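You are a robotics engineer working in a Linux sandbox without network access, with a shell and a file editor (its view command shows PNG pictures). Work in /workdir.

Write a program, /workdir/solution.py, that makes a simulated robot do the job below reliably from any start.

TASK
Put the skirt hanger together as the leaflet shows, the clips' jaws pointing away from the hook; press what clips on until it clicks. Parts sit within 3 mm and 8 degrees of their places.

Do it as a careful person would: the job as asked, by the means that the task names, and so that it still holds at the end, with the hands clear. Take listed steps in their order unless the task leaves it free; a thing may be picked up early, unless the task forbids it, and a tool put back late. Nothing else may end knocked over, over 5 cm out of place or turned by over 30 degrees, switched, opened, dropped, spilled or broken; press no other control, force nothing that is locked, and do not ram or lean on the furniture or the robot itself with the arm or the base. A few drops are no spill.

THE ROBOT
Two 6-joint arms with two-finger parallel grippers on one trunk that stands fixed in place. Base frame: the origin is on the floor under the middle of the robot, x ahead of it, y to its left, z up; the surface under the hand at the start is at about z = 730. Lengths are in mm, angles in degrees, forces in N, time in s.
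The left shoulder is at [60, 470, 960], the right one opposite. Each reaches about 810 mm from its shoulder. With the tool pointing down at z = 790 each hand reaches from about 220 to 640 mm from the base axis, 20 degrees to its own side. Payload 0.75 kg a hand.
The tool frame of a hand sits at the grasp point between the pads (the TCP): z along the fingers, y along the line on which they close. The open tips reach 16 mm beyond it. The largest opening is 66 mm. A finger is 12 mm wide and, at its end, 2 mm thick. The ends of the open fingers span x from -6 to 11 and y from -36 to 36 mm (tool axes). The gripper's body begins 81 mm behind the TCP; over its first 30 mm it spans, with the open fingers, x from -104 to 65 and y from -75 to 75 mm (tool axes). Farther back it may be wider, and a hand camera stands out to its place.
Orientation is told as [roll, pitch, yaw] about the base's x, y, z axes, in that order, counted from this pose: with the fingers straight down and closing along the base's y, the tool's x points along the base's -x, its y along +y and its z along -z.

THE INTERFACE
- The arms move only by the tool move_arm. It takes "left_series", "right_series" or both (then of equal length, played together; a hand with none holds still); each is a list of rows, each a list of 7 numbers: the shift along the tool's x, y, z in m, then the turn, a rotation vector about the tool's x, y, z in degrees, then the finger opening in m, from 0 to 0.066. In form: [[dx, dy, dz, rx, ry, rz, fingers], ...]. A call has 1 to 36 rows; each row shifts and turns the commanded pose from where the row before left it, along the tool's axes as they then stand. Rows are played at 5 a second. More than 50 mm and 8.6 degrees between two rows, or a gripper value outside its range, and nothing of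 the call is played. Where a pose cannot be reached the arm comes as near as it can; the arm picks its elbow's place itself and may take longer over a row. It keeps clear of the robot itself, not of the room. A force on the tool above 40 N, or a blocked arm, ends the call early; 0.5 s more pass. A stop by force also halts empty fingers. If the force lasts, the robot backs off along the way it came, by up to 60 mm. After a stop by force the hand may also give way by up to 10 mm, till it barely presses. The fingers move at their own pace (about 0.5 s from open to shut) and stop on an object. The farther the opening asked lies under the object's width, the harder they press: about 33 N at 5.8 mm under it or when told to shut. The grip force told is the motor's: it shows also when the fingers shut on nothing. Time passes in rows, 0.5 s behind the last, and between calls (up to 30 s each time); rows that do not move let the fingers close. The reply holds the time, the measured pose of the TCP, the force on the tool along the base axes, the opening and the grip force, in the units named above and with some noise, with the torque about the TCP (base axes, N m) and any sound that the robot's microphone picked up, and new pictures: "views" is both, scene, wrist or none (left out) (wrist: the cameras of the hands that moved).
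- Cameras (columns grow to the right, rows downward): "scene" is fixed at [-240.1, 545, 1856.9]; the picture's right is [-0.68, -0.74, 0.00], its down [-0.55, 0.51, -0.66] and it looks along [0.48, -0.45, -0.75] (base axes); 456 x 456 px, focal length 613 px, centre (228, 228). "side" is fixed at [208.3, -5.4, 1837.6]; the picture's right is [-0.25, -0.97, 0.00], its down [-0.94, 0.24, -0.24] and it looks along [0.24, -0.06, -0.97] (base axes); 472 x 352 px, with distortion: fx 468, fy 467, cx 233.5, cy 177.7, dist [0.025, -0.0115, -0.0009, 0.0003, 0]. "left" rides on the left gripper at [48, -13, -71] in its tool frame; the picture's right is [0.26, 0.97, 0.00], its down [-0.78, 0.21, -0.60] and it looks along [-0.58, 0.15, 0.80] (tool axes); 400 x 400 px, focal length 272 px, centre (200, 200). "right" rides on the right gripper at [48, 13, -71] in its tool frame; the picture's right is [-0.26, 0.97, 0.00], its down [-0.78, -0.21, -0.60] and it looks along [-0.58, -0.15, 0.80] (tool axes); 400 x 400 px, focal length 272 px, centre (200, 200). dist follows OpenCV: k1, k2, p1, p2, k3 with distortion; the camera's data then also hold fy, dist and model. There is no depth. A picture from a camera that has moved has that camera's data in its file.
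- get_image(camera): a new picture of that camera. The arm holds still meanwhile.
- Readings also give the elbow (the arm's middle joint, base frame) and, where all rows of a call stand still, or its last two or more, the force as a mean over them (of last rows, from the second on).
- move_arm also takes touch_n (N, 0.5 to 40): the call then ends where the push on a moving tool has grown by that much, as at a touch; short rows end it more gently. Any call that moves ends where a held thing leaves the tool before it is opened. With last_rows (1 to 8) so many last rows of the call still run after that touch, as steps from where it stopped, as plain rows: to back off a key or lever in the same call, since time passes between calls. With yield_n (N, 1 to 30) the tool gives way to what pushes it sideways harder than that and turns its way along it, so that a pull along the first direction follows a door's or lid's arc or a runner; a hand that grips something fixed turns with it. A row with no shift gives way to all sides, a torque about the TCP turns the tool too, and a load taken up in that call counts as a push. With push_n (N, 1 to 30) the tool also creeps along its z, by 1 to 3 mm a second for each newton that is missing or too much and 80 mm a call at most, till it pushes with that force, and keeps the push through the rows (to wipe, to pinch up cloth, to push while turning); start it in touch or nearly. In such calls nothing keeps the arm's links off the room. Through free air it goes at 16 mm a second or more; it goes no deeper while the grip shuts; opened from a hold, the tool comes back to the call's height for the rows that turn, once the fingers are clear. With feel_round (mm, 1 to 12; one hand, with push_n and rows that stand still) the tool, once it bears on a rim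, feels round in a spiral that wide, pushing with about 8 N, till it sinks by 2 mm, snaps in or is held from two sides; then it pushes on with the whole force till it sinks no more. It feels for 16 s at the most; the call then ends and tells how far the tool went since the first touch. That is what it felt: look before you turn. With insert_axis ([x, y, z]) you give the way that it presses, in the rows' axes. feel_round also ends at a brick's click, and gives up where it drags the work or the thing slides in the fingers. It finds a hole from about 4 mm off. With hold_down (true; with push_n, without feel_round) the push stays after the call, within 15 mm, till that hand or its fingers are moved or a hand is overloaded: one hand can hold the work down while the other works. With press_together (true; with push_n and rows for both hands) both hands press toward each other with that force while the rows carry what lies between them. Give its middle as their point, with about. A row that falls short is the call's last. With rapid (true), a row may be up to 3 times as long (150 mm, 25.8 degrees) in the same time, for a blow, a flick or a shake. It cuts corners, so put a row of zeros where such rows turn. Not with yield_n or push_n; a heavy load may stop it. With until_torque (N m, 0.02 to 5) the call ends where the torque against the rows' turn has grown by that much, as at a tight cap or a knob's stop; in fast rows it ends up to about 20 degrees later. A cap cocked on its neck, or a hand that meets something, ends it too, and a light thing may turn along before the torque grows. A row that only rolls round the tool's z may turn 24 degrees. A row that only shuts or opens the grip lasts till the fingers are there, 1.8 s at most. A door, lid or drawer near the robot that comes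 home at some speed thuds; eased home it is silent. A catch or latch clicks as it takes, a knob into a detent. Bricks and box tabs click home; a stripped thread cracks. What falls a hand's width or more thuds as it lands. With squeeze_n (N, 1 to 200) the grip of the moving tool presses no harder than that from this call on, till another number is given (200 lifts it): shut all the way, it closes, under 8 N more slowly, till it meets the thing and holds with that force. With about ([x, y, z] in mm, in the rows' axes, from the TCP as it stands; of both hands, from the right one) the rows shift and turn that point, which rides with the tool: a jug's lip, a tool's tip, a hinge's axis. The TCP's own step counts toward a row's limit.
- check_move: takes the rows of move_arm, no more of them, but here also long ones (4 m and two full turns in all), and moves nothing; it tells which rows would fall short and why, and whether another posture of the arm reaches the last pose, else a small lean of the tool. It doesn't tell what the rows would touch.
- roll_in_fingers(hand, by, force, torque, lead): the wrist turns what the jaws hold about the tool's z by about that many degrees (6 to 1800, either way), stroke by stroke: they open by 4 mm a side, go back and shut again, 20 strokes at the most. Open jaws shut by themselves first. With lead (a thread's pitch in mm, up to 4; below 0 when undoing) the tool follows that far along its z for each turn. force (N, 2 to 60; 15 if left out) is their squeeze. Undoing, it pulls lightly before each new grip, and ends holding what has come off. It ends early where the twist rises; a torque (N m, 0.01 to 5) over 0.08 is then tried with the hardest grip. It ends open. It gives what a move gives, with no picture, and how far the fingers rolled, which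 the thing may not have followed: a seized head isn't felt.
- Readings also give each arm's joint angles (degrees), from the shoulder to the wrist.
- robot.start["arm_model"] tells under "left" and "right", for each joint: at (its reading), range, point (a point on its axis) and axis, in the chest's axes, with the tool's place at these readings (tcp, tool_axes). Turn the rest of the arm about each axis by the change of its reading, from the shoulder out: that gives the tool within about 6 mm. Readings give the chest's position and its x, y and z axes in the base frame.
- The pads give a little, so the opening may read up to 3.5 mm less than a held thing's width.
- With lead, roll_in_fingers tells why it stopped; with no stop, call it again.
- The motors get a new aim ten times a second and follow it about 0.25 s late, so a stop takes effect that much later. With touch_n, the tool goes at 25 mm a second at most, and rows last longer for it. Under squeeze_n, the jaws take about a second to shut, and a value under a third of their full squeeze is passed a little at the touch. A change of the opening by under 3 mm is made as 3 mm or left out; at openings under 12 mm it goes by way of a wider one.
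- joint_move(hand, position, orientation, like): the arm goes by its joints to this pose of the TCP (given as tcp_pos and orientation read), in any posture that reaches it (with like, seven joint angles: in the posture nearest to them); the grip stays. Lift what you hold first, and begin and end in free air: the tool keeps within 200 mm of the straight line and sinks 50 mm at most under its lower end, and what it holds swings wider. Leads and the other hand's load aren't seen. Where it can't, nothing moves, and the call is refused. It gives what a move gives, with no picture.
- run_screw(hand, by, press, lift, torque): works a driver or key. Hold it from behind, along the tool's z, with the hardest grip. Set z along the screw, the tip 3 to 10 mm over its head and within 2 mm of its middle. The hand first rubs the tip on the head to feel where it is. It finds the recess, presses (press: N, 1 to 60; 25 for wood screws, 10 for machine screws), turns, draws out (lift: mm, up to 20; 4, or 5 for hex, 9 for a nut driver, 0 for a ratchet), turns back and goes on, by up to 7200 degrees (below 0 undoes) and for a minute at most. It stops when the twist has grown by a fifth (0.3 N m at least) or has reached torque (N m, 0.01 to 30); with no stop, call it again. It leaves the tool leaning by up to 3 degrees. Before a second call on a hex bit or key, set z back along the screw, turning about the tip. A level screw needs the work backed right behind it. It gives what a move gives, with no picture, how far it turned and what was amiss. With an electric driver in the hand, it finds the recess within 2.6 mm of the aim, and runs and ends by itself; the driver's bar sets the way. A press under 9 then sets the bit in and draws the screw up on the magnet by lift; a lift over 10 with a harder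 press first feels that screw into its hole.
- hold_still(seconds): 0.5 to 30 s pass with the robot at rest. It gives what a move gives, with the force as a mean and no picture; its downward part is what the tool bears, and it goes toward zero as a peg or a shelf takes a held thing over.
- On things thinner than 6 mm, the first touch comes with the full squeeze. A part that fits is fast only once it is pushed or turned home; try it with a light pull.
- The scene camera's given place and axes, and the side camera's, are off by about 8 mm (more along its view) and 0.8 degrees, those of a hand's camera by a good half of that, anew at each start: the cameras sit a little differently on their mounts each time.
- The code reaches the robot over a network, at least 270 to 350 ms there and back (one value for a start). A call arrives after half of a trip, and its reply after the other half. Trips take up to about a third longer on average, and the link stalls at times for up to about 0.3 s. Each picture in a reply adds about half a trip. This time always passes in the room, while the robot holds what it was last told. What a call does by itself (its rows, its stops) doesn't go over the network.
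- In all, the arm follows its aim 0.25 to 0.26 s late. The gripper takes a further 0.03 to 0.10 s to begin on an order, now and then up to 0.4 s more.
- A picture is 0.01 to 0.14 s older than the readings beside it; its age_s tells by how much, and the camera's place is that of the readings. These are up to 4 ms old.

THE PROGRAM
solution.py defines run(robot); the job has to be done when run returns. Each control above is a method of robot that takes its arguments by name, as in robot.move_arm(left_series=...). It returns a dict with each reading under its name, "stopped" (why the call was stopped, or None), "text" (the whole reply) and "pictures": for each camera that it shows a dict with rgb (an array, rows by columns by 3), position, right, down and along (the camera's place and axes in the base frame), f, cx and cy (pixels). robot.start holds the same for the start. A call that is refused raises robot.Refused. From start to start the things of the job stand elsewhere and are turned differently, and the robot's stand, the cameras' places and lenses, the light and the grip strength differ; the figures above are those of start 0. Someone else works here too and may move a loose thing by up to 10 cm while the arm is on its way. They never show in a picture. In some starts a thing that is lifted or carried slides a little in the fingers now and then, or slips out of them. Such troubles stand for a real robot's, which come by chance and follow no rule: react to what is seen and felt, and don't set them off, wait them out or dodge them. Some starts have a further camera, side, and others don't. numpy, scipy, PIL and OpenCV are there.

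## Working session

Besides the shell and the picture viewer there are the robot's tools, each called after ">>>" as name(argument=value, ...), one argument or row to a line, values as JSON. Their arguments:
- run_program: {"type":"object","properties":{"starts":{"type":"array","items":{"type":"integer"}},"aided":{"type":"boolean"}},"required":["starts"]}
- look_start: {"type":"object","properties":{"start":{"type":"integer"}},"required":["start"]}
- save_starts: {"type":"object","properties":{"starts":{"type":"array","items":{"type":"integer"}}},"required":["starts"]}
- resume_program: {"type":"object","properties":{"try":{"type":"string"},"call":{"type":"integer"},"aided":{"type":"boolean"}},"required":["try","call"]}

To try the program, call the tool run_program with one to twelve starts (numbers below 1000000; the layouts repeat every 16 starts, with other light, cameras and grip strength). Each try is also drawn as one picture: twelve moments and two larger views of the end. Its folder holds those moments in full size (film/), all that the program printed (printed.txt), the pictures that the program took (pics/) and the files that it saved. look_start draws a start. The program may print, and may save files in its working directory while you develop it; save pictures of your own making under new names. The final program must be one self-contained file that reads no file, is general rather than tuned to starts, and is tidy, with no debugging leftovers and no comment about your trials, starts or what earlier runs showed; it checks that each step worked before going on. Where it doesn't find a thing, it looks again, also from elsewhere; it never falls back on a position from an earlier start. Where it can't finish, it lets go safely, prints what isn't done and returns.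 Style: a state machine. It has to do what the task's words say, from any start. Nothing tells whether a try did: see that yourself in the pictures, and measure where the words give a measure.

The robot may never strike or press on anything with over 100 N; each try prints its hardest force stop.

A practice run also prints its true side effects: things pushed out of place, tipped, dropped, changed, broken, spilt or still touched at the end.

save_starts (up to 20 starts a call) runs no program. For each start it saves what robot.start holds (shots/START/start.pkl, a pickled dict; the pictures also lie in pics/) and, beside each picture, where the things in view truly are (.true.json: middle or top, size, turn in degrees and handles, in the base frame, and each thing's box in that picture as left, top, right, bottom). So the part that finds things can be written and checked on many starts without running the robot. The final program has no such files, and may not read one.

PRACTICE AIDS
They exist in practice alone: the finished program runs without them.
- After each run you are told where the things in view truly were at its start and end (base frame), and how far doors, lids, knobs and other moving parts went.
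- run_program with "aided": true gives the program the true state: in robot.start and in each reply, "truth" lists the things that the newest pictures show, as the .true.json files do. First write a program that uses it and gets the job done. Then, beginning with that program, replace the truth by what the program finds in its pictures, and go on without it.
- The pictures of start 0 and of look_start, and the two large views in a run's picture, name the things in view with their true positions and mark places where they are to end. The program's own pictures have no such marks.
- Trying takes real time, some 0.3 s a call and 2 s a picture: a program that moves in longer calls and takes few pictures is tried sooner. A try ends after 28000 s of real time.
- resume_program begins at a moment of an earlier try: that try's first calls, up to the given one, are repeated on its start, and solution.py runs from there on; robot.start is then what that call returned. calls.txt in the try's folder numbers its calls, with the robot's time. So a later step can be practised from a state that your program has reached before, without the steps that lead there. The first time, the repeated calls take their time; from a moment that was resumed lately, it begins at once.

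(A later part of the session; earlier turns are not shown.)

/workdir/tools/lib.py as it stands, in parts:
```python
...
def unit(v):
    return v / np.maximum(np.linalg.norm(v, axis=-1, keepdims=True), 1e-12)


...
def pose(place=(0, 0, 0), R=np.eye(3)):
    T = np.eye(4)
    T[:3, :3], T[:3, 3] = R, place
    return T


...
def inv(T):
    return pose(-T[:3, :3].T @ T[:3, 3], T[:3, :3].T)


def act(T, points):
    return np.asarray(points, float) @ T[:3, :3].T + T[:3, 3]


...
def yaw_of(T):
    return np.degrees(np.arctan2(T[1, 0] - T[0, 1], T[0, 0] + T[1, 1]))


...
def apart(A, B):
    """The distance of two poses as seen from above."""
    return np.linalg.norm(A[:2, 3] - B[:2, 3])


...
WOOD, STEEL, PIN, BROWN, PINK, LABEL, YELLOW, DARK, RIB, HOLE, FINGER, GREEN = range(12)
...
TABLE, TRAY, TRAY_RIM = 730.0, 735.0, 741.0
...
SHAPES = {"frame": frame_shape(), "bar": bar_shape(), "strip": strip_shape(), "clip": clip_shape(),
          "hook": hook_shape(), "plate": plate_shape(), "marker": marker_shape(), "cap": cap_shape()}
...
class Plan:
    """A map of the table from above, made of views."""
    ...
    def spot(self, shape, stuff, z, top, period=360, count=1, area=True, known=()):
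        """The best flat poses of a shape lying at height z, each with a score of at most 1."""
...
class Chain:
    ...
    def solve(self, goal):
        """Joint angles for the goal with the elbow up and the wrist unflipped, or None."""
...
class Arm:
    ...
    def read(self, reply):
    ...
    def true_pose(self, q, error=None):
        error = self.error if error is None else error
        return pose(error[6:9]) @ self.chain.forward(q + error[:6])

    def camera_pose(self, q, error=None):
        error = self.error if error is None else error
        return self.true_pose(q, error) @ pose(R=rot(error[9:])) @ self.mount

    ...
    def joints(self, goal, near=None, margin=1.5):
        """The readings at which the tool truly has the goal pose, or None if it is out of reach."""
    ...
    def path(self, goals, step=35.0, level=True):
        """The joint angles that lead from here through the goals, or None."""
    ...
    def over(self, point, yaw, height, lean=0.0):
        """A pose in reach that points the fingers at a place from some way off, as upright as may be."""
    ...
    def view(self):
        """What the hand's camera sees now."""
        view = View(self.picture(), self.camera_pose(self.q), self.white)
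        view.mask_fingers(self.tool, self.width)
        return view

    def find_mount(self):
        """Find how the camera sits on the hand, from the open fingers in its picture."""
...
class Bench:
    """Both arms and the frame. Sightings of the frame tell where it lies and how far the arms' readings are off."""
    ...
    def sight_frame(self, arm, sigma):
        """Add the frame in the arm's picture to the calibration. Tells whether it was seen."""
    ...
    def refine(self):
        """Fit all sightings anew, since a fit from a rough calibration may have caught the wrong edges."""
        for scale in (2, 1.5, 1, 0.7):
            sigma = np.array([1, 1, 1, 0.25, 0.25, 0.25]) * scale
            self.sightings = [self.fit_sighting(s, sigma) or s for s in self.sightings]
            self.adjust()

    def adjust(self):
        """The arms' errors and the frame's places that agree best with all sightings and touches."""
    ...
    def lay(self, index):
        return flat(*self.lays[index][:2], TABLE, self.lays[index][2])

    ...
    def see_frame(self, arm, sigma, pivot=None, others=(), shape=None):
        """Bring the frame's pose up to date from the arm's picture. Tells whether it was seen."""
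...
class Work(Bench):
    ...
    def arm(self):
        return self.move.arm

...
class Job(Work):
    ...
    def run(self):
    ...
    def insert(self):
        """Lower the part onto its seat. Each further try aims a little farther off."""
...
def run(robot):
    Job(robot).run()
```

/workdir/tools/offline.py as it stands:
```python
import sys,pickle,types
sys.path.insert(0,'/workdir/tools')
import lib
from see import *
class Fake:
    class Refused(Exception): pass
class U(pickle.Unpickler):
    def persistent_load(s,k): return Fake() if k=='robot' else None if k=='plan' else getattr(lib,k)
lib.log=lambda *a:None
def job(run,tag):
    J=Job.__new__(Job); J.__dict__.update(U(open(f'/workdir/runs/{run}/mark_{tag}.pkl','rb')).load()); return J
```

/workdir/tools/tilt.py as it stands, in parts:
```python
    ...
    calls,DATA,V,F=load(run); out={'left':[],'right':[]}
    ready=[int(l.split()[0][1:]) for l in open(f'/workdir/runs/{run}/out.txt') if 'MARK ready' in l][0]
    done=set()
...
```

```bash
cd /workdir && cat src/d_vision.py
```

```text
# ---------------------------------------------------------------------------- vision

Fit = namedtuple("Fit", "pose seen share information")


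def tones(rgb, white):
    """Red against green, green against blue and brightness, all as logarithms against the table's."""
    t = np.log(rgb + 6) - white
    return t[..., 0] - t[..., 1], t[..., 1] - t[..., 2], t.mean(-1)


def table_white(rgb):
    """The table's colour under the camera's cast: that of most of the bright, unclipped pixels above the fingers."""
    pixels = cv2.GaussianBlur(rgb[:230].astype(np.float32), (0, 0), 1).reshape(-1, 3)
    t = np.log(pixels[pixels.max(1) < 250] + 6)
    hue, light = np.diff(t), t.mean(1)
    off = np.abs(hue - np.median(hue[light >= np.percentile(light, 70)], axis=0)).max(1)
    return np.median(t[(off < 0.1) & (light >= np.percentile(light, 30))], axis=0)


def likeness(tone, stuff):
    """How much colours look like a stuff, from 0 to 1."""
    a, b, light = tone
    grey = ramp(np.abs(a), 0.2, 0.1) * ramp(b, 0.24, 0.12)
    if stuff == WOOD:
        return ramp(b + 0.5 * a, 0.14, 0.28) * ramp(a, 0.0, 0.08) * ramp(b, 0.8, 0.65)
    if stuff == BROWN:
        return ramp(a - 0.6 * b, 0.02, 0.1) * ramp(a, 0.05, 0.13) * ramp(b, -0.08, -0.01)
    if stuff == PINK:
        return ramp(a - b, 0.15, 0.4) * ramp(b, 0.08, 0.0)
    if stuff == YELLOW:
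        return ramp(b, 0.45, 0.7)
    if stuff == GREEN:
        return ramp(a, -0.1, -0.2)
    if stuff == DARK:
        return grey * ramp(light, -0.15, -0.45)
    return grey


def contrast(inner, outer, stuff):
    """How much a change from the inner to the outer colour looks like the outline of a stuff."""
    darker = outer[2] - inner[2]
    change = np.sqrt(darker ** 2 + 4 * (inner[0] - outer[0]) ** 2 + 4 * (inner[1] - outer[1]) ** 2)
    if stuff == STEEL:
        return ramp(change, 0.04, 0.3) * (0.3 + 0.7 * likeness(inner, STEEL))
    if stuff == HOLE:
        return np.maximum(ramp(-darker, 0.1, 0.5), 0.6 * ramp(change, 0.05, 0.4))
    if stuff in (RIB, FINGER):
        return ramp(darker, 0.15, 0.6)
    if stuff == PIN:
        return np.maximum(ramp(outer[0] + outer[1] - inner[0] - inner[1], 0.05, 0.2), ramp(darker, 0.3, 0.8))
    if stuff == LABEL:
        return np.clip(likeness(outer, PINK) - likeness(inner, PINK), 0, 1)
    gate = np.clip(likeness(inner, stuff) - likeness(outer, stuff), 0, 1)
    if stuff in (DARK, BROWN):
        gate = np.maximum(gate, 0.7 * ramp(darker, 0.15, 0.6) * ramp(inner[2], -0.2, -0.6))
    return gate


class View:
    """A hand camera's picture, with the camera's pose as the calibrated arm gives it."""

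    def __init__(self, picture, camera, white):
        self.rgb = cv2.GaussianBlur(picture["rgb"].astype(np.float32), (0, 0), 0.6)
        self.f, self.centre = picture["f"], np.array([picture["cx"], picture["cy"]]) - 0.5
        self.camera, self.white = camera, white
        self.size = np.array(self.rgb.shape[1::-1])
        self.blind = np.zeros(self.rgb.shape[:2], np.uint8)

    def pixels(self, points):
        """Where points, given in the camera's frame, lie in the picture."""
        return points[..., :2] / np.maximum(points[..., 2:], 1) * self.f + self.centre

    def covered(self, bodies, margin):
        """The pixels that convex bodies, given by their corners, cover or come near."""
        mask = np.zeros(self.rgb.shape[:2], np.uint8)
        for corners in bodies:
            uv = self.pixels(act(inv(self.camera), corners))
            cv2.fillConvexPoly(mask, cv2.convexHull(np.clip(uv, -2e4, 2e4).astype(np.int32)), 1)
        return cv2.dilate(mask, cv2.getStructuringElement(cv2.MORPH_ELLIPSE, (2 * margin + 1,) * 2))

    def mask_fingers(self, tool, opening):
        self.blind = self.covered([act(tool, (np.array(piece) + (0, opening / 2, 0)) * (1, k, 1))
                                   for k, piece in product((-1, 1), FINGER_PIECES)], 4)

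    def looks_like(self, stuff):
        """How much each pixel looks like a stuff. Brown parts may cover the wood; steel is grey, but gleams."""
        tone = tones(self.rgb, self.white)
        if stuff == WOOD:
            return np.maximum(likeness(tone, WOOD), likeness(tone, BROWN))
        gleam = cv2.morphologyEx(tone[2].astype(np.float32), cv2.MORPH_TOPHAT, np.ones((19, 19), np.uint8))
        return likeness(tone, stuff) * (ramp(gleam, 0.05, 0.2) if stuff == STEEL else 1)

    def sample(self, image, uv, border=cv2.BORDER_REPLICATE):
        uv = uv.astype(np.float32)
        return cv2.remap(image, uv[..., 0], uv[..., 1], cv2.INTER_LINEAR, borderMode=border)

    def shows(self, points):
        """Which points, given in the camera's frame, lie in the picture and clear of the fingers."""
        uv = self.pixels(points)
        inside = (points[..., 2] > 20) & (uv > 2).all(-1) & (uv < self.size - 3).all(-1)
        u, v = np.moveaxis(np.clip(uv, 0, self.size - 1).round().astype(int), -1, 0)
        return inside & (self.blind[v, u] == 0)

    def visible(self, shape, T, others):
        """The shape's edge points that should show, with their normals in the picture and their weights."""
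        M = inv(self.camera) @ T
        eye = inv(M)[:3, 3]
        points, out, outline, crease = shape.contour(eye)
        i = np.flatnonzero((outline | crease) & self.shows(act(M, points)))
        pixel = act(M, points[i])[:, 2:] / self.f
        beside = out[i] * pixel * 2.5
        lost = shape.hides(eye, points[i] + unit(eye - points[i]) * (1 + shape.radius[i, None]))
        lost |= outline[i] & shape.hides(eye, points[i] + beside, np.where(shape.crisp[i], -1, shape.stuff[i]))
        for other, where in others:
            A = inv(where) @ T
            for side in (beside, -beside):
                lost |= other.hides(act(A, eye), act(A, points[i] + side))
        i = i[~lost]
        uv = self.pixels(act(M, points[i]))
        run = (self.pixels(act(M, points[i] + 0.1 * shape.along[i])) - uv) * 10
        normal = unit(run)[:, ::-1] * (1, -1)
        normal *= np.sign((normal * (self.pixels(act(M, points[i] + 0.1 * out[i])) - uv)).sum(1))[:, None]
        weight = np.minimum(np.linalg.norm(run, axis=1) * shape.length[i] / 3, 1.5)
        return i, uv, normal, weight, crease[i]

    def profiles(self, uv, normal, stuff, crease, span):
        """Along each normal: offsets, how much each looks like the edge, and the edge's exact offset."""
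        offsets = np.arange(-span - 3, span + 3.01, 0.5)
        grid = uv[:, None] + normal[:, None] * offsets[None, :, None]
        run = normal[:, None, ::-1] * (1, -1)
        rgb = sum(self.sample(self.rgb, grid + k * run) for k in (-1, 0, 1)) / 3
        tone = np.array(tones(rgb, self.white))
        inner, outer = np.roll(tone, 4, 2), np.roll(tone, -4, 2)
        gate = np.zeros(rgb.shape[:2])
        for s in np.unique(stuff):
            gate[stuff == s] = contrast(inner[:, stuff == s], outer[:, stuff == s], s)
        fold = crease & np.isin(stuff, (BROWN, DARK, YELLOW))
        fall = inner[2, fold] - outer[2, fold]
        gate[fold] = np.maximum(ramp(fall, 0.05, 0.4), 0.4 * ramp(-fall, 0.05, 0.4))
        slope = np.linalg.norm(np.roll(rgb, -1, 1) - np.roll(rgb, 1, 1), axis=-1)
        before, after = np.roll(slope, 1, 1), np.roll(slope, -1, 1)
        free = (self.sample(self.blind, grid) == 0) & (grid > 0).all(-1) & (grid < self.size - 1).all(-1)
        score = gate * slope / (slope + 6) * ((slope >= before) & (slope > after) & free & (np.abs(offsets) <= span))
        exact = offsets + 0.25 * (before - after) / np.minimum(before - 2 * slope + after, -1e-6)
        return offsets, score, exact

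    def motion(self, points, normal, pivot):
        """Pixels that edge points (camera frame) move along their normals per mm and degree about the pivot."""
        P = inv(self.camera) @ pivot
        g = np.c_[normal, -(normal * points[:, :2]).sum(1) / points[:, 2]] * self.f / points[:, 2:]
        return np.c_[g @ P[:3, :3], np.radians(np.cross(points - P[:3, 3], g)) @ P[:3, :3]]

    def search(self, J, weight, offsets, score):
        """The twist, in deviations, that lays the most edge points on edges, by ever finer random search."""
        random = np.random.default_rng(0)
        rows = np.arange(len(J))[::max(1, len(J) // 250)]
        J, weight, score = J[rows], weight[rows], score[rows].astype(np.float32)
        reach = np.linalg.norm(J, axis=1).mean()
        tries = random.normal(size=(2500, 6)) * 1.3
        tries[0] = 0
        for spread in (0.35, 0.2, 0.1, 0.05, 0.025):
            width = max(0.8, reach * spread)
            blurred = cv2.GaussianBlur(score, (0, 0), sigmaX=2 * width, sigmaY=0.01) * 5 * width
            index = np.clip(((tries @ J.T - offsets[0]) * 2).round().astype(int), 0, len(offsets) - 1)
            merit = np.minimum(blurred, 1)[np.arange(len(J)), index] @ weight / weight.sum()
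            merit -= 0.008 * (tries ** 2).sum(1)
            best = tries[np.argsort(-merit)[:25]]
            mixed = best[random.integers(25, size=(3, 1000))]
            tries = np.vstack([best, mixed[0] + 0.5 * (mixed[1] - mixed[2])
                               + random.normal(size=(1000, 6)) * spread * random.random((1000, 1))])
        return best[0]

    def fit(self, shape, guess, sigma, pivot=None, others=()):
        """The shape's pose. In the pivot's axes, the guess has the deviations or covariance sigma (shifts, turns)."""
        spread = np.diag(np.square(sigma)) if np.ndim(sigma) == 1 else sigma
        root, prior = np.linalg.cholesky(spread), np.linalg.inv(spread)
        pivot = pose(guess[:3, 3]) if pivot is None else pivot
        T, information = guess, np.zeros((6, 6))
        for span in (None, 5, 3, 2):
            i, uv, normal, weight, crease = self.visible(shape, T, others)
            if weight.sum() < 6:
                return Fit(T, weight.sum(), 0.0, information)

            def state():
                M = inv(self.camera) @ T
                points = act(M, shape.contour(inv(M)[:3, 3])[0][i])
                return (((self.pixels(points) - uv) * normal).sum(1), self.motion(points, normal, pivot),
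                        untwist(inv(pivot) @ T @ inv(guess) @ pivot))

            if span is None:
                J = state()[1] @ root
                reach = np.clip(round(3 * np.percentile(np.linalg.norm(J, axis=1), 80)), 4, 60)
                offsets, score, _ = self.profiles(uv, normal, shape.stuff[i], crease, reach)
                T = pivot @ twist(root @ self.search(J, weight, offsets, score)) @ inv(pivot) @ T
                continue
            offsets, score, exact = self.profiles(uv, normal, shape.stuff[i], crease, span)
            pick = (np.arange(len(i)), (score * np.exp(-0.5 * (offsets / (0.6 * span)) ** 2)).argmax(1))
            found, trust = exact[pick], ramp(score[pick], 0.05, 0.4)
            for scale in (span / 2.5, span / 4, span / 5):
                moved, J, x = state()
                miss = moved - found
                w = weight * trust / (1 + (miss / scale) ** 2) ** 2 / 0.6 ** 2
                information = J.T @ (J * w[:, None])
                step = np.linalg.solve(information + prior, -J.T @ (w * miss) - prior @ x)
                T = pivot @ twist(step) @ inv(pivot) @ T
        share = weight @ (trust * ramp(np.abs(state()[0] - found), 1.5, 0.7)) / weight.sum()
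        return Fit(T, weight.sum(), share, information)


def fit_views(views, shape, guess, sigma, pivot, others):
    """Fit a shape in one view after another, each time within what the views before have left open."""
    spread, fits = np.diag(np.square(sigma)), []
    for view in views:
        fits.append(view.fit(shape, fits[-1].pose if fits else guess, spread, pivot, others))
        spread = np.linalg.inv(np.linalg.inv(spread) + fits[-1].information / 20) + np.diag([1.3] * 3 + [0.6] * 3) ** 2
    seen = np.array([fit.seen for fit in fits])
    return fits[-1]._replace(seen=seen.mean(), share=seen @ [fit.share for fit in fits] / max(1, seen.sum()))


class Plan:
    """A map of the table from above, made of views."""
    CELL = 2.0
    X, Y = np.meshgrid(np.arange(150, 760, CELL), np.arange(-760, 560, CELL))

    def __init__(self, views):
        self.views = views

    def layer(self, stuff, z, known=()):
        """For each cell at height z: 1 if it looks like the stuff, -1 if not or if it is known, 0 if it is not seen."""
        total, weights = np.zeros(self.X.shape), np.full(self.X.shape, 1e-4)
        for view in self.views:
            points = act(inv(view.camera), np.dstack([self.X, self.Y, np.full(self.X.shape, z)]))
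            steep = (view.camera[2, 3] - z) / np.linalg.norm(points, axis=-1)
            weight = view.shows(points) * steep ** 8 * (steep > 0.5)
            like = (view.looks_like(stuff) * (1 - view.covered(known, 1))).astype(np.float32)
            total += weight * (2 * view.sample(like, view.pixels(points)) - 1)
            weights += weight
        return (total / weights).astype(np.float32)

    def spot(self, shape, stuff, z, top, period=360, count=1, area=True, known=()):
        """The best flat poses of a shape lying at height z, each with a score of at most 1."""
        layer = self.layer(stuff, z + top, known)
        blocks = [corners[:, :2] for _, _, made_of, corners in shape.blocks if made_of == stuff]
        half = int(max(np.linalg.norm(b, axis=1).max() for b in blocks) / self.CELL) + 9
        padded = np.pad(layer, half)
        best, turn = np.full(layer.shape, -9.0), np.zeros(layer.shape)
        for yaw in np.arange(0, period, min(10, 200 / half)):
            body = np.zeros((2 * half + 1,) * 2, np.uint8)
            for b in blocks:
                corners = b @ rot((0, 0, yaw))[:2, :2].T / self.CELL + half
                cv2.fillConvexPoly(body, cv2.convexHull((corners * 16).round().astype(np.int32)), 1, shift=4)
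            gap = cv2.distanceTransform(1 - body, cv2.DIST_L2, 3)
            around = (gap > 2) & (gap < 6.5)
            stencil = (body / body.sum() - around / around.sum()) / 2
            score = cv2.matchTemplate(padded, stencil.astype(np.float32), cv2.TM_CCORR)
            turn[score > best], best = yaw, np.maximum(best, score)
        found, best, extent = [], np.where(area, best, -9), np.abs(np.vstack(blocks)).max(0)
        for _ in range(count):
            cell = np.unravel_index(best.argmax(), best.shape)
            T = flat(self.X[cell], self.Y[cell], z, turn[cell])
            found.append((best[cell], T))
            local = np.abs(act(inv(T), np.dstack([self.X, self.Y, 0 * self.X]))[..., :2])
            best[(local < np.maximum(extent + 9, 1.6 * extent)).all(-1)] = -9
        return found
```

```bash
cd /workdir && cat tools/caleval.py | head -60; cat tools/calset.py | head -40; cat > /tmp/re375.py <<'EOF'
import sys,pickle,json,glob
import numpy as np
from PIL import Image
src=''.join(open(f).read() for f in sorted(glob.glob('/workdir/src/*.py')))
np.set_printoptions(suppress=True,linewidth=220,precision=2)
def log(*a): print('   ',*[np.round(x,2) if isinstance(x,(np.ndarray,float,np.floating)) else x for x in a])
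exec(src)
calls=pickle.load(open('/workdir/runs/070_start375/log.pkl','rb'))[0]
start=calls[0][2]
class R: pass
r=R(); r.start=start
B=Bench(r)
def cam(p):
    u,_,v=np.linalg.svd(np.c_[p['right'],p['down'],p['along']]); return pose(p['position'],u@v)
rel={a.name:inv(a.measured)@cam(start['pictures'][a.name]) for a in B.arms}
def load(n):
    f=glob.glob('/workdir/runs/065_start375/pics/%03d_*.png'%n)[0]; name=f.split('_')[-1][:-4]
    p=json.load(open(f[:-3]+'json')); p['rgb']=np.array(Image.open(f).convert('RGB'))
    a=B.left if name=='left' else B.right
    a.q=a.chain.solve(cam(p)@inv(rel[name])); a.reply={'pictures':{name:p}}
    return a
def search(ns):
    views=[]
    for n in ns:
        a=load(n); a.find_mount(); views.append(a.view())
    score,guess=Plan(views).spot(SHAPES['frame'],WOOD,TABLE,7.7)[0]
    print('search',score,guess[:2,3],yaw_of(guess),np.array(a.mount_fits))
    B.frame=guess; B.lays.append(np.array([guess[0,3],guess[1,3],yaw_of(guess)]))
def cal(ns):
    for n in ns:
        a=load(n); known=sum(s.arm is a for s in B.sightings)
        fresh=not any(s.lay==len(B.lays)-1 for s in B.sightings)
        scale=1 if known<2 or fresh else 0.4
        ok=B.sight_frame(a,np.array([7,7,6,2,2,2.5])*scale)
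        print(n,ok,a.error,B.lays[-1])
def tie(n,lay):
    a=load(n); B.frame=B.lay(lay)
    ok=B.see_frame(a,(3,3,3,0.7,0.7,1)) and apart(B.frame,B.lay(lay))<=3
    print('tie',ok)
    if ok:
        B.sightings=[s._replace(lay=len(B.lays)-1) if s.lay==lay else s for s in B.sightings]; B.adjust()
        print(B.left.error,B.right.error,B.lays)
if __name__=='__main__':
    search([5,6,8]); cal([9,13,14,16,17,21,22,24])
    search([28,29,31]); cal([32,36,37,39,40,42])
    tie(46,0); search([47,49,50]); cal([52,53]); tie(57,1)
    log=lambda *a:None
    B.refine(); print(B.left.error,B.right.error,B.lays)
EOF
python3 /tmp/re375.py
```

```text
import os; os.environ['OMP_NUM_THREADS']=os.environ['OPENBLAS_NUM_THREADS']='1'
from offline import *
import glob,multiprocessing
cv2.setNumThreads(1)
def refit(J,pics,sigma,keep=False):
    for k,(s,p) in enumerate(zip(J.sightings,pics)):
        a=s.arm; v=View(p,a.camera_pose(s.q),a.white); v.mask_fingers(a.true_pose(s.q),66)
        f=v.fit(SHAPES['frame'],J.lay(s.lay),sigma,pose(act(a.true_pose(s.q),(0,0,-40))))
        if keep:
            g=v.fit(SHAPES['frame'],v.camera@s.frame,np.array(sigma)*0.5,pose(act(a.true_pose(s.q),(0,0,-40))))
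            if g.share>f.share+0.02: f=g
        spread=np.linalg.inv(f.information+1e-4*np.eye(6))+np.diag([0.4]*3+[0.2]*3)**2
        J.sightings[k]=s._replace(frame=inv(v.camera)@f.pose,weight=np.linalg.cholesky(np.linalg.inv(spread)).T)
    J.adjust()
def score(J,work):
    out={'left':[],'right':[]}
    for d,f in work:
        a=getattr(J,d['arm']); cam=a.camera_pose(d['q']); tool=a.true_pose(d['q']); M=cam@inv(d['camera'])
        v=View(d['picture'],cam,d['white']); v.mask_fingers(tool,d['width']); others=[(SHAPES[n],M@T) for n,T in f['others']]
        pivot=pose(act(tool,(30,0,40)))
        g=v.fit(SHAPES[f['shape']],levelled(M@f['pose'],730),(2,2,.01,.01,.01,.7),pivot,others)
        h=v.fit(SHAPES[f['shape']],g.pose,(2,2,2,.7,.7,.5),pivot,others)
        t=rotvec(h.pose[:3,:3]@levelled(h.pose,730)[:3,:3].T); z=act(h.pose,act(inv(h.pose),pivot[:3,3])*(1,1,0))[2]-730
        out[d['arm']].append((g.share,z,t[0],t[1]))
    return [np.r_[np.mean(o,0)[0],np.median(o,0)[1:],getattr(J,a).error[12]] for a,o in out.items()]
def variant(run,name):
    J=job(run,'ready'); pics,work=pickle.load(open(f'/tmp/cal_{run}.pkl','rb'))
    exec(VARIANTS[name],globals(),dict(J=J,pics=pics))
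    return score(J,work)
def slide(J,s): J.ERROR_SPREAD=np.r_[J.ERROR_SPREAD[:12],s]; J.adjust()
VARIANTS=dict(base='pass',fix='slide(J,.4)',
  re='for _ in range(3): refit(J,pics,(2,2,2,.5,.5,.5))',
  refix='slide(J,.4)\nfor _ in range(3): refit(J,pics,(2,2,2,.5,.5,.5))',
  rekeep='slide(J,.4)\nfor _ in range(3): refit(J,pics,(2,2,2,.5,.5,.5),True)',
  tight='slide(J,.4)\nfor s in (2,1.5,1,.7): refit(J,pics,np.array((1,1,1,.25,.25,.25))*s)')
def sagged(J,s):
    def true_pose(self,q,error=None):
        error=self.error if error is None else error
        key=q.tobytes()
        if key not in LEV: LEV[key]=self.levers(q)-(0,-0.0,0,0,0,0)
        l=LEV[key]
        return pose(error[6:9])@self.chain.forward(q+error[:6]+np.array([0,error[13]*(l[1]-np.sign(l[1])*0.45),error[14]*(l[2]-np.sign(l[2])*0.25),0,0,0]))
    for a in J.arms: a.error=np.r_[a.error,0,0]; a.true_pose=types.MethodType(true_pose,a)
    J.ERROR_SPREAD=np.r_[J.ERROR_SPREAD,s,s]
LEV={}
VARIANTS.update(no='slide(J,.01)\nfor _ in range(3): refit(J,pics,(2,2,2,.5,.5,.5))',
  no6='slide(J,.01)\nfor _ in range(6): refit(J,pics,(2,2,2,.5,.5,.5))',
  notight='slide(J,.01)\nfor s in (2,1.5,1,.7): refit(J,pics,np.array((1,1,1,.25,.25,.25))*s)',
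  nosag='slide(J,.01)\nsagged(J,2)\nfor _ in range(3): refit(J,pics,(2,2,2,.5,.5,.5))')
def one(a): return a,variant(*a)
if __name__=='__main__':
    runs=sorted(f[9:-4] for f in glob.glob('/tmp/cal_*.pkl')); names=sys.argv[1:]
    with multiprocessing.Pool(2) as p: R=dict(p.map(one,[(r,n) for r in runs for n in names],1))
    for n in names:
        A=np.array([R[r,n] for r in runs]); pickle.dump(dict(zip(runs,A)),open(f'/tmp/calres_{n}.pkl','wb'))
        for k,arm in enumerate('lr'): print(n,arm,'share %.3f min %.2f'%(A[:,k,0].mean(),A[:,k,0].min()),'z/tx/ty/slide mean',A[:,k,1:].mean(0),'sd',A[:,k,1:].std(0),'max|z| %.1f'%np.abs(A[:,k,1]).max())
    for r in('048_start301','044_start168'): print(r,[(n,R[r,n][1].round(2).tolist()) for n in names])
"""collect, per run, the calibration pictures and some working views"""
from offline import *
import glob
for d in sorted(glob.glob('/workdir/runs/04[48]_*'))+sorted(glob.glob('/workdir/runs/04[02]_*')):
    run=d.split('/')[-1]
    try: J=job(run,'ready')
    except Exception as e: print(run,e); continue
    calls,DATA,V,F=load(run)
    ready=[int(l.split()[0][1:]) for l in open(d+'/out.txt') if 'MARK ready' in l][0]
    pics=[[v['picture'] for v in V if v['arm']==s.arm.name and np.allclose(v['q'],s.q)][-1] for s in J.sightings]
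    work=[]; done=set()
    for f in F:
        v=V[f['view']]
        if not f['shape'].startswith('hanger') or v['n']<=ready or v['n'] in done or f['seen']<200 or f['share']<0.45: continue
        done.add(v['n']); work.append((v,f))
    sel=[]
    for arm,n in(('left',5),('right',9)):
        w=[x for x in work if x[0]['arm']==arm]; sel+=[w[i] for i in sorted(set(np.linspace(0,len(w)-1,n).astype(int)))] if w else []
    pickle.dump((pics,sel),open(f'/tmp/cal_{run}.pkl','wb')); print(run,len(pics),len(sel),end='; ')
search 0.8412463665008545 [502. -34.] 96.90721649484537 [[ 0.5   1.9   2.44 -0.26 -0.18  0.02]
 [ 0.62  1.97  2.42 -0.24 -0.25 -0.02]
 [ 0.07  2.21  2.16 -0.18  0.01 -0.09]]
    sight right 450.29 0.64 [-19.47  -9.83  -8.84  -1.72   1.54   1.39]
9 True [ 0.   -0.83 -0.22  1.97  1.31  0.63 -0.    0.    0.94  0.03  0.    0.01] [499.89 -45.26  97.96]
    sight right 349.38 0.69 [-0.89 -8.66 14.84  0.36 -2.04  0.06]
13 True [ 1.06 -3.92  4.34  0.55 -0.1   0.45 -1.32  3.7  -8.23  0.29  0.26  0.01] [490.92 -47.2   99.21]
    sight right 374.51 0.45 [-3.3   7.97  8.11  1.76 -2.28 -1.82]
14 False [ 1.06 -3.92  4.34  0.55 -0.1   0.45 -1.32  3.7  -8.23  0.29  0.26  0.01] [490.92 -47.2   99.21]
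    sight right 304.77 0.77 [-12.16   3.2    9.73  -0.1    0.56  -0.52]
16 True [ 1.54  0.06 -1.26 -0.11  1.81 -0.65 -3.3   3.53 -3.57  0.23 -0.22 -0.01] [495.69 -41.53 101.1 ]
    sight right 489.49 0.48 [-11.6   -7.45   3.21  -2.74   1.61  -2.43]
17 False [ 1.54  0.06 -1.26 -0.11  1.81 -0.65 -3.3   3.53 -3.57  0.23 -0.22 -0.01] [495.69 -41.53 101.1 ]
    sight right 499.27 0.86 [ 0.55  7.12 -4.92  0.96 -2.51 -0.63]
21 True [ 2.89  1.58 -1.95 -0.76  1.42 -1.38 -5.62  7.    6.69  0.21 -0.63 -0.03] [485.36 -29.25 103.02]
    sight right 338.62 0.79 [-2.23  1.54  7.74  0.05 -0.91 -1.29]
22 True [ 3.58  0.65 -1.74 -1.1   2.4  -0.55 -3.62 12.26 -1.87  0.23 -0.72 -0.01] [480.78 -24.13 102.61]
    sight right 294.2 0.81 [ 0.97  5.41 -2.49  0.85 -1.7  -0.02]
24 True [ 3.59  1.06 -2.41 -1.23  2.96 -0.2  -4.45 10.84 -0.66  0.19 -0.41 -0.  ] [479.94 -26.29 102.28]
search 0.7441025972366333 [508. -70.] 94.84536082474226 [[-0.55 -3.69  7.54  0.28  0.15  0.42]
 [-0.56 -3.67  7.52  0.28  0.15  0.43]
 [-0.29 -3.59  7.42  0.3   0.02  0.43]]
    sight left 450.54 0.87 [-5.5  -6.84 -0.3  -1.31 -1.76  0.23]
32 True [-0.   -0.1  -0.18  1.46 -0.8   0.66  0.    0.   -0.13  0.    0.02 -0.01] [510.19 -82.44  95.95]
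    sight left 355.63 0.9 [-0.02  0.29  1.03  0.26  0.52 -0.21]
36 True [ 0.05 -0.83  1.17  1.23 -1.16  0.93 -0.13 -0.06  0.24  0.18  0.15 -0.02] [508.05 -78.52  95.95]
    sight left 367.98 0.86 [-1.86  1.79  2.14  0.35  0.43  0.01]
37 True [ 0.15 -0.05  0.24  0.99 -1.01  1.31  0.01 -0.63  2.14  0.1  -0.   -0.03] [509.17 -81.54  96.19]
    sight left 297.65 0.9 [ 0.69 -0.63 -0.94 -0.05 -0.25 -0.07]
39 True [ 0.23 -0.35  0.45  0.97 -1.    1.43  0.13 -1.16  0.54  0.12 -0.02 -0.03] [508.46 -82.16  96.2 ]
    sight left 483.96 0.91 [ 1.5  -0.68 -0.51 -0.01 -0.23  0.12]
40 True [ 0.29 -0.34  0.14  1.03 -0.71  1.36  0.14 -1.4  -0.98  0.12 -0.04 -0.03] [508.21 -83.14  96.13]
    sight left 325.81 0.85 [ 0.13 -0.24 -2.57  0.67  0.51  0.03]
42 True [-0.17 -0.43  0.3   1.02 -0.72  1.38  1.64 -0.4  -0.82  0.14 -0.04 -0.03] [513.89 -77.94  96.62]
    see frame right 319.53 0.66 [-3.69 -0.29 -2.57 -1.24 -0.41 -0.71]
tie False
search 0.7270253896713257 [478. -10.] 101.03092783505153 [[ 0.5   1.9   2.44 -0.26 -0.18  0.02]
 [ 0.62  1.97  2.42 -0.24 -0.25 -0.02]
 [ 0.07  2.21  2.16 -0.18  0.01 -0.09]
 [ 0.49  1.83  2.53 -0.29 -0.16  0.04]
 [ 0.48  1.98  2.39 -0.23 -0.16  0.  ]
 [ 0.1   2.12  2.24 -0.22 -0.01 -0.06]]
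    sight right 255.87 0.87 [-17.29  -3.93   0.65  -0.99  -2.07   1.39]
52 True [ 4.71  1.61 -2.37 -1.65  2.94  0.22 -3.56 18.08  3.97  0.04 -0.31  0.01] [476.95 -14.72 103.57]
    sight right 332.52 0.89 [-0.85  4.09  1.57 -0.91 -0.9  -1.04]
53 True [ 5.44  2.06 -2.75 -1.76  3.45  0.45 -5.51 20.81  6.53  0.06  0.04  0.01] [466.21 -10.   103.59]
    see frame left 367.61 0.91 [-0.32 -1.04  0.4   0.03 -0.14 -0.01]
tie True
[ -1.52  -0.49   0.42   1.02  -0.76   1.41 -10.55  16.19  -0.72   0.13  -0.05  -0.03] [ 0.68  1.25 -1.95 -1.93  3.43  1.14  9.67 19.21  3.12  0.43 -0.18  0.03] [array([513.9 , -47.57,  98.21]), array([514.24, -77.63,  96.64]), array([514.26, -50.26,  97.99])]
[ 0.63 -0.32  0.14  1.06 -0.7   1.34 -0.55 -1.33 -0.62  0.14 -0.09 -0.03] [-0.02 -0.02  0.16 -2.59  3.75  2.78  1.21 -0.12  0.59 -0.14 -0.05  0.06] [array([504.8 , -85.91,  95.81]), array([514.24, -77.63,  96.64]), array([504.08, -85.7 ,  95.79])]
```

```bash
cd /workdir && nproc && cat > /tmp/re375b.py <<'EOF'
import sys; sys.path.insert(0,'/tmp')
import re375 as m, time
from re375 import *
m.log=lambda *a:None
def show(t): print(t,B.left.error,B.right.error,B.lays)
search([5,6,8]); cal([9,13,14,16,17,21,22,24])
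t=time.process_time(); B.refine(); show('refined %.1f'%(time.process_time()-t))
B.refine(); show('refined twice')
search([28,29,31]); cal([32,36,37,39,40,42]); B.refine(); show('refined')
tie(46,0); B.refine(); show('refined')
EOF
python3 /tmp/re375b.py | grep -v True | grep -v '^ \['; cat tools/offline.py; ls runs | grep -c '06[034]_'; ls runs/064_start808091
```

```text
2
search 0.8412463665008545 [502. -34.] 96.90721649484537 [[ 0.5   1.9   2.44 -0.26 -0.18  0.02]
14 False [ 1.06 -3.92  4.34  0.55 -0.1   0.45 -1.32  3.7  -8.23  0.29  0.26  0.01] [490.92 -47.2   99.21]
17 False [ 1.54  0.06 -1.26 -0.11  1.81 -0.65 -3.3   3.53 -3.57  0.23 -0.22 -0.01] [495.69 -41.53 101.1 ]
refined 2.5 [0. 0. 0. 0. 0. 0. 0. 0. 0. 0. 0. 0.] [-0.08 -0.17  0.34 -2.6   3.66  2.83  0.25 -0.49  0.19 -0.05 -0.12  0.06] [array([504.04, -86.97,  95.72])]
refined twice [0. 0. 0. 0. 0. 0. 0. 0. 0. 0. 0. 0.] [-0.12 -0.1   0.33 -2.6   3.74  2.92  0.21 -0.57  0.85 -0.09 -0.08  0.07] [array([503.83, -87.91,  95.58])]
search 0.7441025972366333 [508. -70.] 94.84536082474226 [[-0.55 -3.69  7.54  0.28  0.15  0.42]
refined [ 0.11 -0.33  0.15  1.06 -0.7   1.34  0.07 -0.63 -0.62  0.14 -0.09 -0.03] [-0.12 -0.1   0.33 -2.6   3.74  2.93  0.17 -0.55  0.89 -0.09 -0.08  0.07] [array([503.72, -87.86,  95.58]), array([509.73, -80.9 ,  96.32])]
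[ 0.67 -0.32  0.14  1.06 -0.71  1.33 -0.8  -1.22 -0.59  0.14 -0.09 -0.03] [ 0.05 -0.09  0.32 -2.6   3.74  2.92  1.02  0.06  0.9  -0.1  -0.08  0.07] [array([503.72, -87.86,  95.58]), array([503.44, -85.91,  95.75])]
refined [ 0.67 -0.32  0.15  1.06 -0.71  1.34 -0.77 -1.25 -0.61  0.14 -0.09 -0.03] [ 0.05 -0.09  0.32 -2.6   3.74  2.91  1.04  0.05  0.87 -0.09 -0.08  0.07] [array([503.72, -87.86,  95.58]), array([503.49, -85.9 ,  95.76])]
import sys,pickle,types
sys.path.insert(0,'/workdir/tools')
import lib
from see import *
class Fake:
    class Refused(Exception): pass
class U(pickle.Unpickler):
    def persistent_load(s,k): return Fake() if k=='robot' else None if k=='plan' else getattr(lib,k)
lib.log=lambda *a:None
def job(run,tag):
    J=Job.__new__(Job); J.__dict__.update(U(open(f'/workdir/runs/{run}/mark_{tag}.pkl','rb')).load()); return J
36
calls.txt
film
film.png
log.pkl
mark_1.pkl
mark_10.pkl
mark_11.pkl
mark_12.pkl
mark_13.pkl
mark_14.pkl
mark_15.pkl
mark_16.pkl
mark_2.pkl
mark_3.pkl
mark_4.pkl
mark_5.pkl
mark_6.pkl
mark_7.pkl
mark_8.pkl
mark_9.pkl
mark_ready.pkl
out.txt
pics
printed.txt
solution.py
```

```bash
cd /workdir && cat > /tmp/calre.py <<'EOF'
import os; os.environ['OMP_NUM_THREADS']=os.environ['OPENBLAS_NUM_THREADS']='1'
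import sys; sys.path.insert(0,'/workdir/tools')
from offline import *
import glob,multiprocessing
cv2.setNumThreads(1)
def replay(run,early):
    J=job(run,'ready'); calls,DATA,V,F=load(run)
    L=open(f'/workdir/runs/{run}/out.txt').read().split('\n')
    end=[int(l.split()[0][1:]) for l in L if 'STATE map_table' in l][0]
    nsearch=sum(' search ' in l and int(l.split()[0][1:])<end for l in L if l.startswith('#'))
    r=Fake(); r.start=calls[0][2]; B=lib.Bench(r)
    for a,b in zip(B.arms,J.arms): a.mount=b.mount
    fits=[f for f in F if f['shape']=='hanger0' and V[f['view']]['n']<=end and f['pivot'] is not None]
    for name in('right','left'):
        a=getattr(B,name); fs=[f for f in fits if V[f['view']]['arm']==name]
        g=fs[0]['guess']; B.lays.append(np.array([g[0,3],g[1,3],yaw_of(g)])); n=0
        for f in fs:
            v=V[f['view']]; a.q=v['q']; a.reply={'pictures':{name:v['picture']}}
            n+=B.sight_frame(a,np.array([7,7,6,2,2,2.5])*(1 if n<2 else 0.4))
            if n==6: break
        if early: B.refine()
    if np.linalg.norm((B.lays[0]-B.lays[1])[:2])<60:
        B.sightings=[s._replace(lay=1) for s in B.sightings]; B.adjust()
    out=[]
    for a,b,y in zip(B.arms,J.arms,(240,-430)):
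        q=b.joints(b.over(np.array([430,y,730.]),0,230)); p=np.array([430,y,730.])
        out.append(np.linalg.norm(act(a.camera_pose(q)@inv(b.camera_pose(q)),p)-p))
    return run,nsearch,out
def one(a):
    try: return replay(*a)
    except Exception as e: return a[0],repr(e),[0,0]
if __name__=='__main__':
    runs=[d.split('/')[-1] for d in sorted(glob.glob('/workdir/runs/06[034]_*'))]
    with multiprocessing.Pool(2) as p: R=p.map(one,[(r,e) for r in runs for e in(0,1)],1)
    for a,b in zip(R[::2],R[1::2]): print(a[0],a[1],np.round(a[2],1),np.round(b[2],1))
EOF
time python3 /tmp/calre.py
```

```text
060_start337 2 [4.8 5.4] [1.2 2.2]
060_start344 2 [4.4 4.6] [0.1 0.2]
060_start348 2 [5.2 3.3] [1.7 0.9]
060_start349 2 [5.1 3.9] [0.6 1. ]
060_start350 2 [2.7 2.7] [0.9 0.2]
060_start351 2 [1.  1.8] [0.4 1.2]
060_start352 2 [4.5 2.6] [0.8 0.4]
060_start353 2 [9.9 8.1] [1.  1.1]
060_start354 2 [3.  1.2] [1.8 0.8]
060_start355 2 [1.2 1.3] [0.5 0.9]
060_start356 2 [1.3 1.1] [0.8 2.4]
060_start357 2 [3.3 3.3] [0.5 1.4]
063_start358 2 [2.4 3.5] [0.9 0.7]
063_start359 2 [6.5 9.8] [1.2 0.9]
063_start360 2 [ 8.1 10.7] [0.3 0.7]
063_start361 2 [1.4 1.9] [0.7 0.3]
063_start362 2 [9.5 9.6] [0.2 0.6]
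063_start363 2 [4.  5.8] [1.6 2.4]
063_start364 2 [4.9 5.1] [1.8 0.5]
063_start365 2 [6.9 6.3] [0.8 1.3]
063_start366 2 [3.8 7.7] [0.6 0.3]
063_start367 2 [1.9 2.6] [0.9 0.8]
063_start368 2 [5.  4.2] [1.6 0.7]
063_start369 2 [5.8 4.5] [1.  1.4]
064_start123458 2 [2.4 1.7] [1.4 0.5]
064_start200004 2 [2.1 1.3] [0.6 0.6]
064_start314165 2 [3.2 2.4] [1.2 1. ]
064_start424246 2 [1.2 0.4] [1.9 1.1]
064_start500007 2 [15.8 19. ] [1.1 0.6]
064_start611112 2 [4.7 3.9] [0.7 0.3]
064_start654329 2 [1.3 1.6] [0.3 0.2]
064_start70001 2 [4.3 3.4] [0.5 1.4]
064_start777770 2 [3.1 1.9] [0.8 0.4]
064_start808091 2 [1.9 2.3] [0.9 1.1]
064_start900013 2 [5.7 5.9] [0.7 1.2]
064_start999998 2 [2.7 3.7] [0.7 0.4]
real	2m19.113s
user	4m24.765s
sys	0m2.565s
```

```bash
cd /workdir && grep -h ' error \[' runs/05[5-9]_*/out.txt runs/06*/out.txt | python3 -c "
import sys,re,numpy as np
E=np.array([np.array(x.split(),float) for l in sys.stdin for x in re.findall(r'\[([^\]]*)\]',l)])
n=np.linalg.norm(E[:,3:6],axis=1); print(len(E),E.std(0).round(2),np.abs(E).max(0),np.percentile(n,[50,90,97,100]).round(1))"
cat > /tmp/calre2.py <<'EOF'
import os; os.environ['OMP_NUM_THREADS']=os.environ['OPENBLAS_NUM_THREADS']='1'
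import sys; sys.path.insert(0,'/workdir/tools')
from offline import *
import glob,multiprocessing,zlib
cv2.setNumThreads(1)
base_fit=lib.Bench.fit_sighting
def twice(self,s,sigma):
    s.view.camera=s.arm.camera_pose(s.q); pivot=pose(act(s.arm.true_pose(s.q),(0,0,-40)))
    fit=s.view.fit(self.hanger,self.lay(s.lay),sigma,pivot)
    for _ in range(2*(sigma[0]>2.5)):
        fit=max(fit,s.view.fit(self.hanger,fit.pose,sigma,pivot),key=lambda f:f.share)
    if fit.share<0.6 or fit.seen<60: return None
    spread=np.linalg.inv(fit.information+1e-4*np.eye(6))+np.diag([0.4]*3+[0.2]*3)**2
    return s._replace(frame=inv(s.view.camera)@fit.pose,weight=np.linalg.cholesky(np.linalg.inv(spread)).T)
def replay(run,variant,size):
    lib.Bench.fit_sighting=twice if 'twice' in variant else base_fit
    J=job(run,'ready'); calls,DATA,V,F=load(run)
    L=open(f'/workdir/runs/{run}/out.txt').read().split('\n')
    end=[int(l.split()[0][1:]) for l in L if 'STATE map_table' in l][0]
    r=Fake(); r.start=calls[0][2]; B=lib.Bench(r); a,b=B.right,J.right; a.mount=b.mount
    rng=np.random.default_rng(zlib.crc32(run.encode()))
    delta=np.r_[0,0,0,unit(rng.normal(size=3))*size-b.error[3:6]]
    fs=[f for f in F if f['shape']=='hanger0' and V[f['view']]['n']<=end and f['pivot'] is not None and V[f['view']]['arm']=='right']
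    views=[]
    for v in V[:fs[0]['view']]:
        a.q=v['q']-delta; a.reply={'pictures':{'right':v['picture']}}; views.append(a.view())
    score,g=lib.Plan(views).spot(SHAPES['frame'],lib.WOOD,730,7.7)[0]
    B.lays.append(np.array([g[0,3],g[1,3],yaw_of(g)])); n=0
    for f in fs:
        v=V[f['view']]; a.q=v['q']-delta; a.reply={'pictures':{'right':v['picture']}}
        n+=B.sight_frame(a,np.array([7,7,6,2,2,2.5])*(1 if n<2 else 0.4)*(1.4 if 'wide' in variant and n<2 else 1))
        if n==6: break
    B.refine()
    p=np.array([430,-430,730.]); q=b.joints(b.over(p,0,230))
    return round(float(score),2),n,len(fs),round(float(np.linalg.norm(act(a.camera_pose(q-delta)@inv(b.camera_pose(q)),p)-p)))
def one(a): return replay(*a)
if __name__=='__main__':
    runs=[d.split('/')[-1] for d in sorted(glob.glob('/workdir/runs/06[34]_*'))]; vs=sys.argv[2:]
    with multiprocessing.Pool(2) as p: R=p.map(one,[(r,v,float(sys.argv[1])) for r in runs for v in vs],1)
    for k,r in enumerate(runs): print(r,R[k*len(vs):(k+1)*len(vs)])
EOF
time python3 /tmp/calre2.py 7.5 base twice wide twicewide
```

```text
94 [0.69 0.34 0.51 2.27 1.94 2.34 1.82 1.79 1.68 0.14 0.1  0.05] [1.51 1.07 1.24 3.86 4.42 5.51 4.58 3.99 5.86 0.41 0.37 0.12] [3.6 5.3 6.5 6.7]
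063_start358 [(0.7, 6, 30, 8), (0.7, 6, 30, 9), (0.7, 6, 30, 8), (0.7, 6, 30, 9)]
063_start359 [(0.6, 0, 30, 52), (0.6, 6, 30, 1), (0.6, 6, 30, 1), (0.6, 6, 30, 1)]
063_start360 [(0.64, 6, 31, 11), (0.64, 6, 31, 11), (0.64, 6, 31, 11), (0.64, 6, 31, 11)]
063_start361 [(0.68, 6, 30, 2), (0.68, 6, 30, 2), (0.68, 6, 30, 2), (0.68, 6, 30, 2)]
063_start362 [(0.74, 6, 30, 40), (0.74, 6, 30, 40), (0.74, 6, 30, 39), (0.74, 6, 30, 11)]
063_start363 [(0.66, 6, 30, 3), (0.66, 6, 30, 3), (0.66, 6, 30, 3), (0.66, 6, 30, 3)]
063_start364 [(0.83, 6, 30, 4), (0.83, 6, 30, 4), (0.83, 6, 30, 4), (0.83, 6, 30, 4)]
063_start365 [(0.74, 6, 30, 9), (0.74, 6, 30, 9), (0.74, 6, 30, 9), (0.74, 6, 30, 9)]
063_start366 [(0.72, 6, 31, 4), (0.72, 6, 31, 7), (0.72, 6, 31, 5), (0.72, 6, 31, 7)]
063_start367 [(0.55, 0, 30, 55), (0.55, 6, 30, 1), (0.55, 6, 30, 1), (0.55, 6, 30, 1)]
063_start368 [(0.64, 6, 30, 5), (0.64, 6, 30, 5), (0.64, 6, 30, 5), (0.64, 6, 30, 5)]
063_start369 [(0.67, 6, 30, 2), (0.67, 6, 30, 2), (0.67, 6, 30, 2), (0.67, 6, 30, 2)]
064_start123458 [(0.53, 6, 30, 10), (0.53, 6, 30, 10), (0.53, 6, 30, 10), (0.53, 6, 30, 10)]
064_start200004 [(0.55, 6, 30, 16), (0.55, 6, 30, 3), (0.55, 6, 30, 5), (0.55, 6, 30, 5)]
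064_start314165 [(0.53, 6, 30, 4), (0.53, 6, 30, 4), (0.53, 6, 30, 4), (0.53, 6, 30, 4)]
064_start424246 [(0.71, 6, 30, 9), (0.71, 6, 30, 9), (0.71, 6, 30, 9), (0.71, 6, 30, 9)]
064_start500007 [(0.53, 6, 30, 1), (0.53, 6, 30, 1), (0.53, 6, 30, 1), (0.53, 6, 30, 1)]
064_start611112 [(0.78, 6, 31, 11), (0.78, 6, 31, 11), (0.78, 6, 31, 11), (0.78, 6, 31, 11)]
064_start654329 [(0.55, 6, 30, 2), (0.55, 6, 30, 2), (0.55, 6, 30, 2), (0.55, 6, 30, 2)]
064_start70001 [(0.73, 6, 30, 4), (0.73, 6, 30, 4), (0.73, 6, 30, 4), (0.73, 6, 30, 4)]
064_start777770 [(0.61, 0, 31, 39), (0.61, 6, 31, 7), (0.61, 6, 31, 6), (0.61, 6, 31, 7)]
064_start808091 [(0.54, 6, 30, 3), (0.54, 6, 30, 3), (0.54, 6, 30, 3), (0.54, 6, 30, 3)]
064_start900013 [(0.58, 6, 30, 8), (0.58, 6, 30, 8), (0.58, 6, 30, 8), (0.58, 6, 30, 8)]
064_start999998 [(0.71, 6, 30, 7), (0.71, 6, 30, 7), (0.71, 6, 30, 7), (0.71, 6, 30, 7)]
real	2m23.781s
user	4m34.908s
sys	0m3.390s
```

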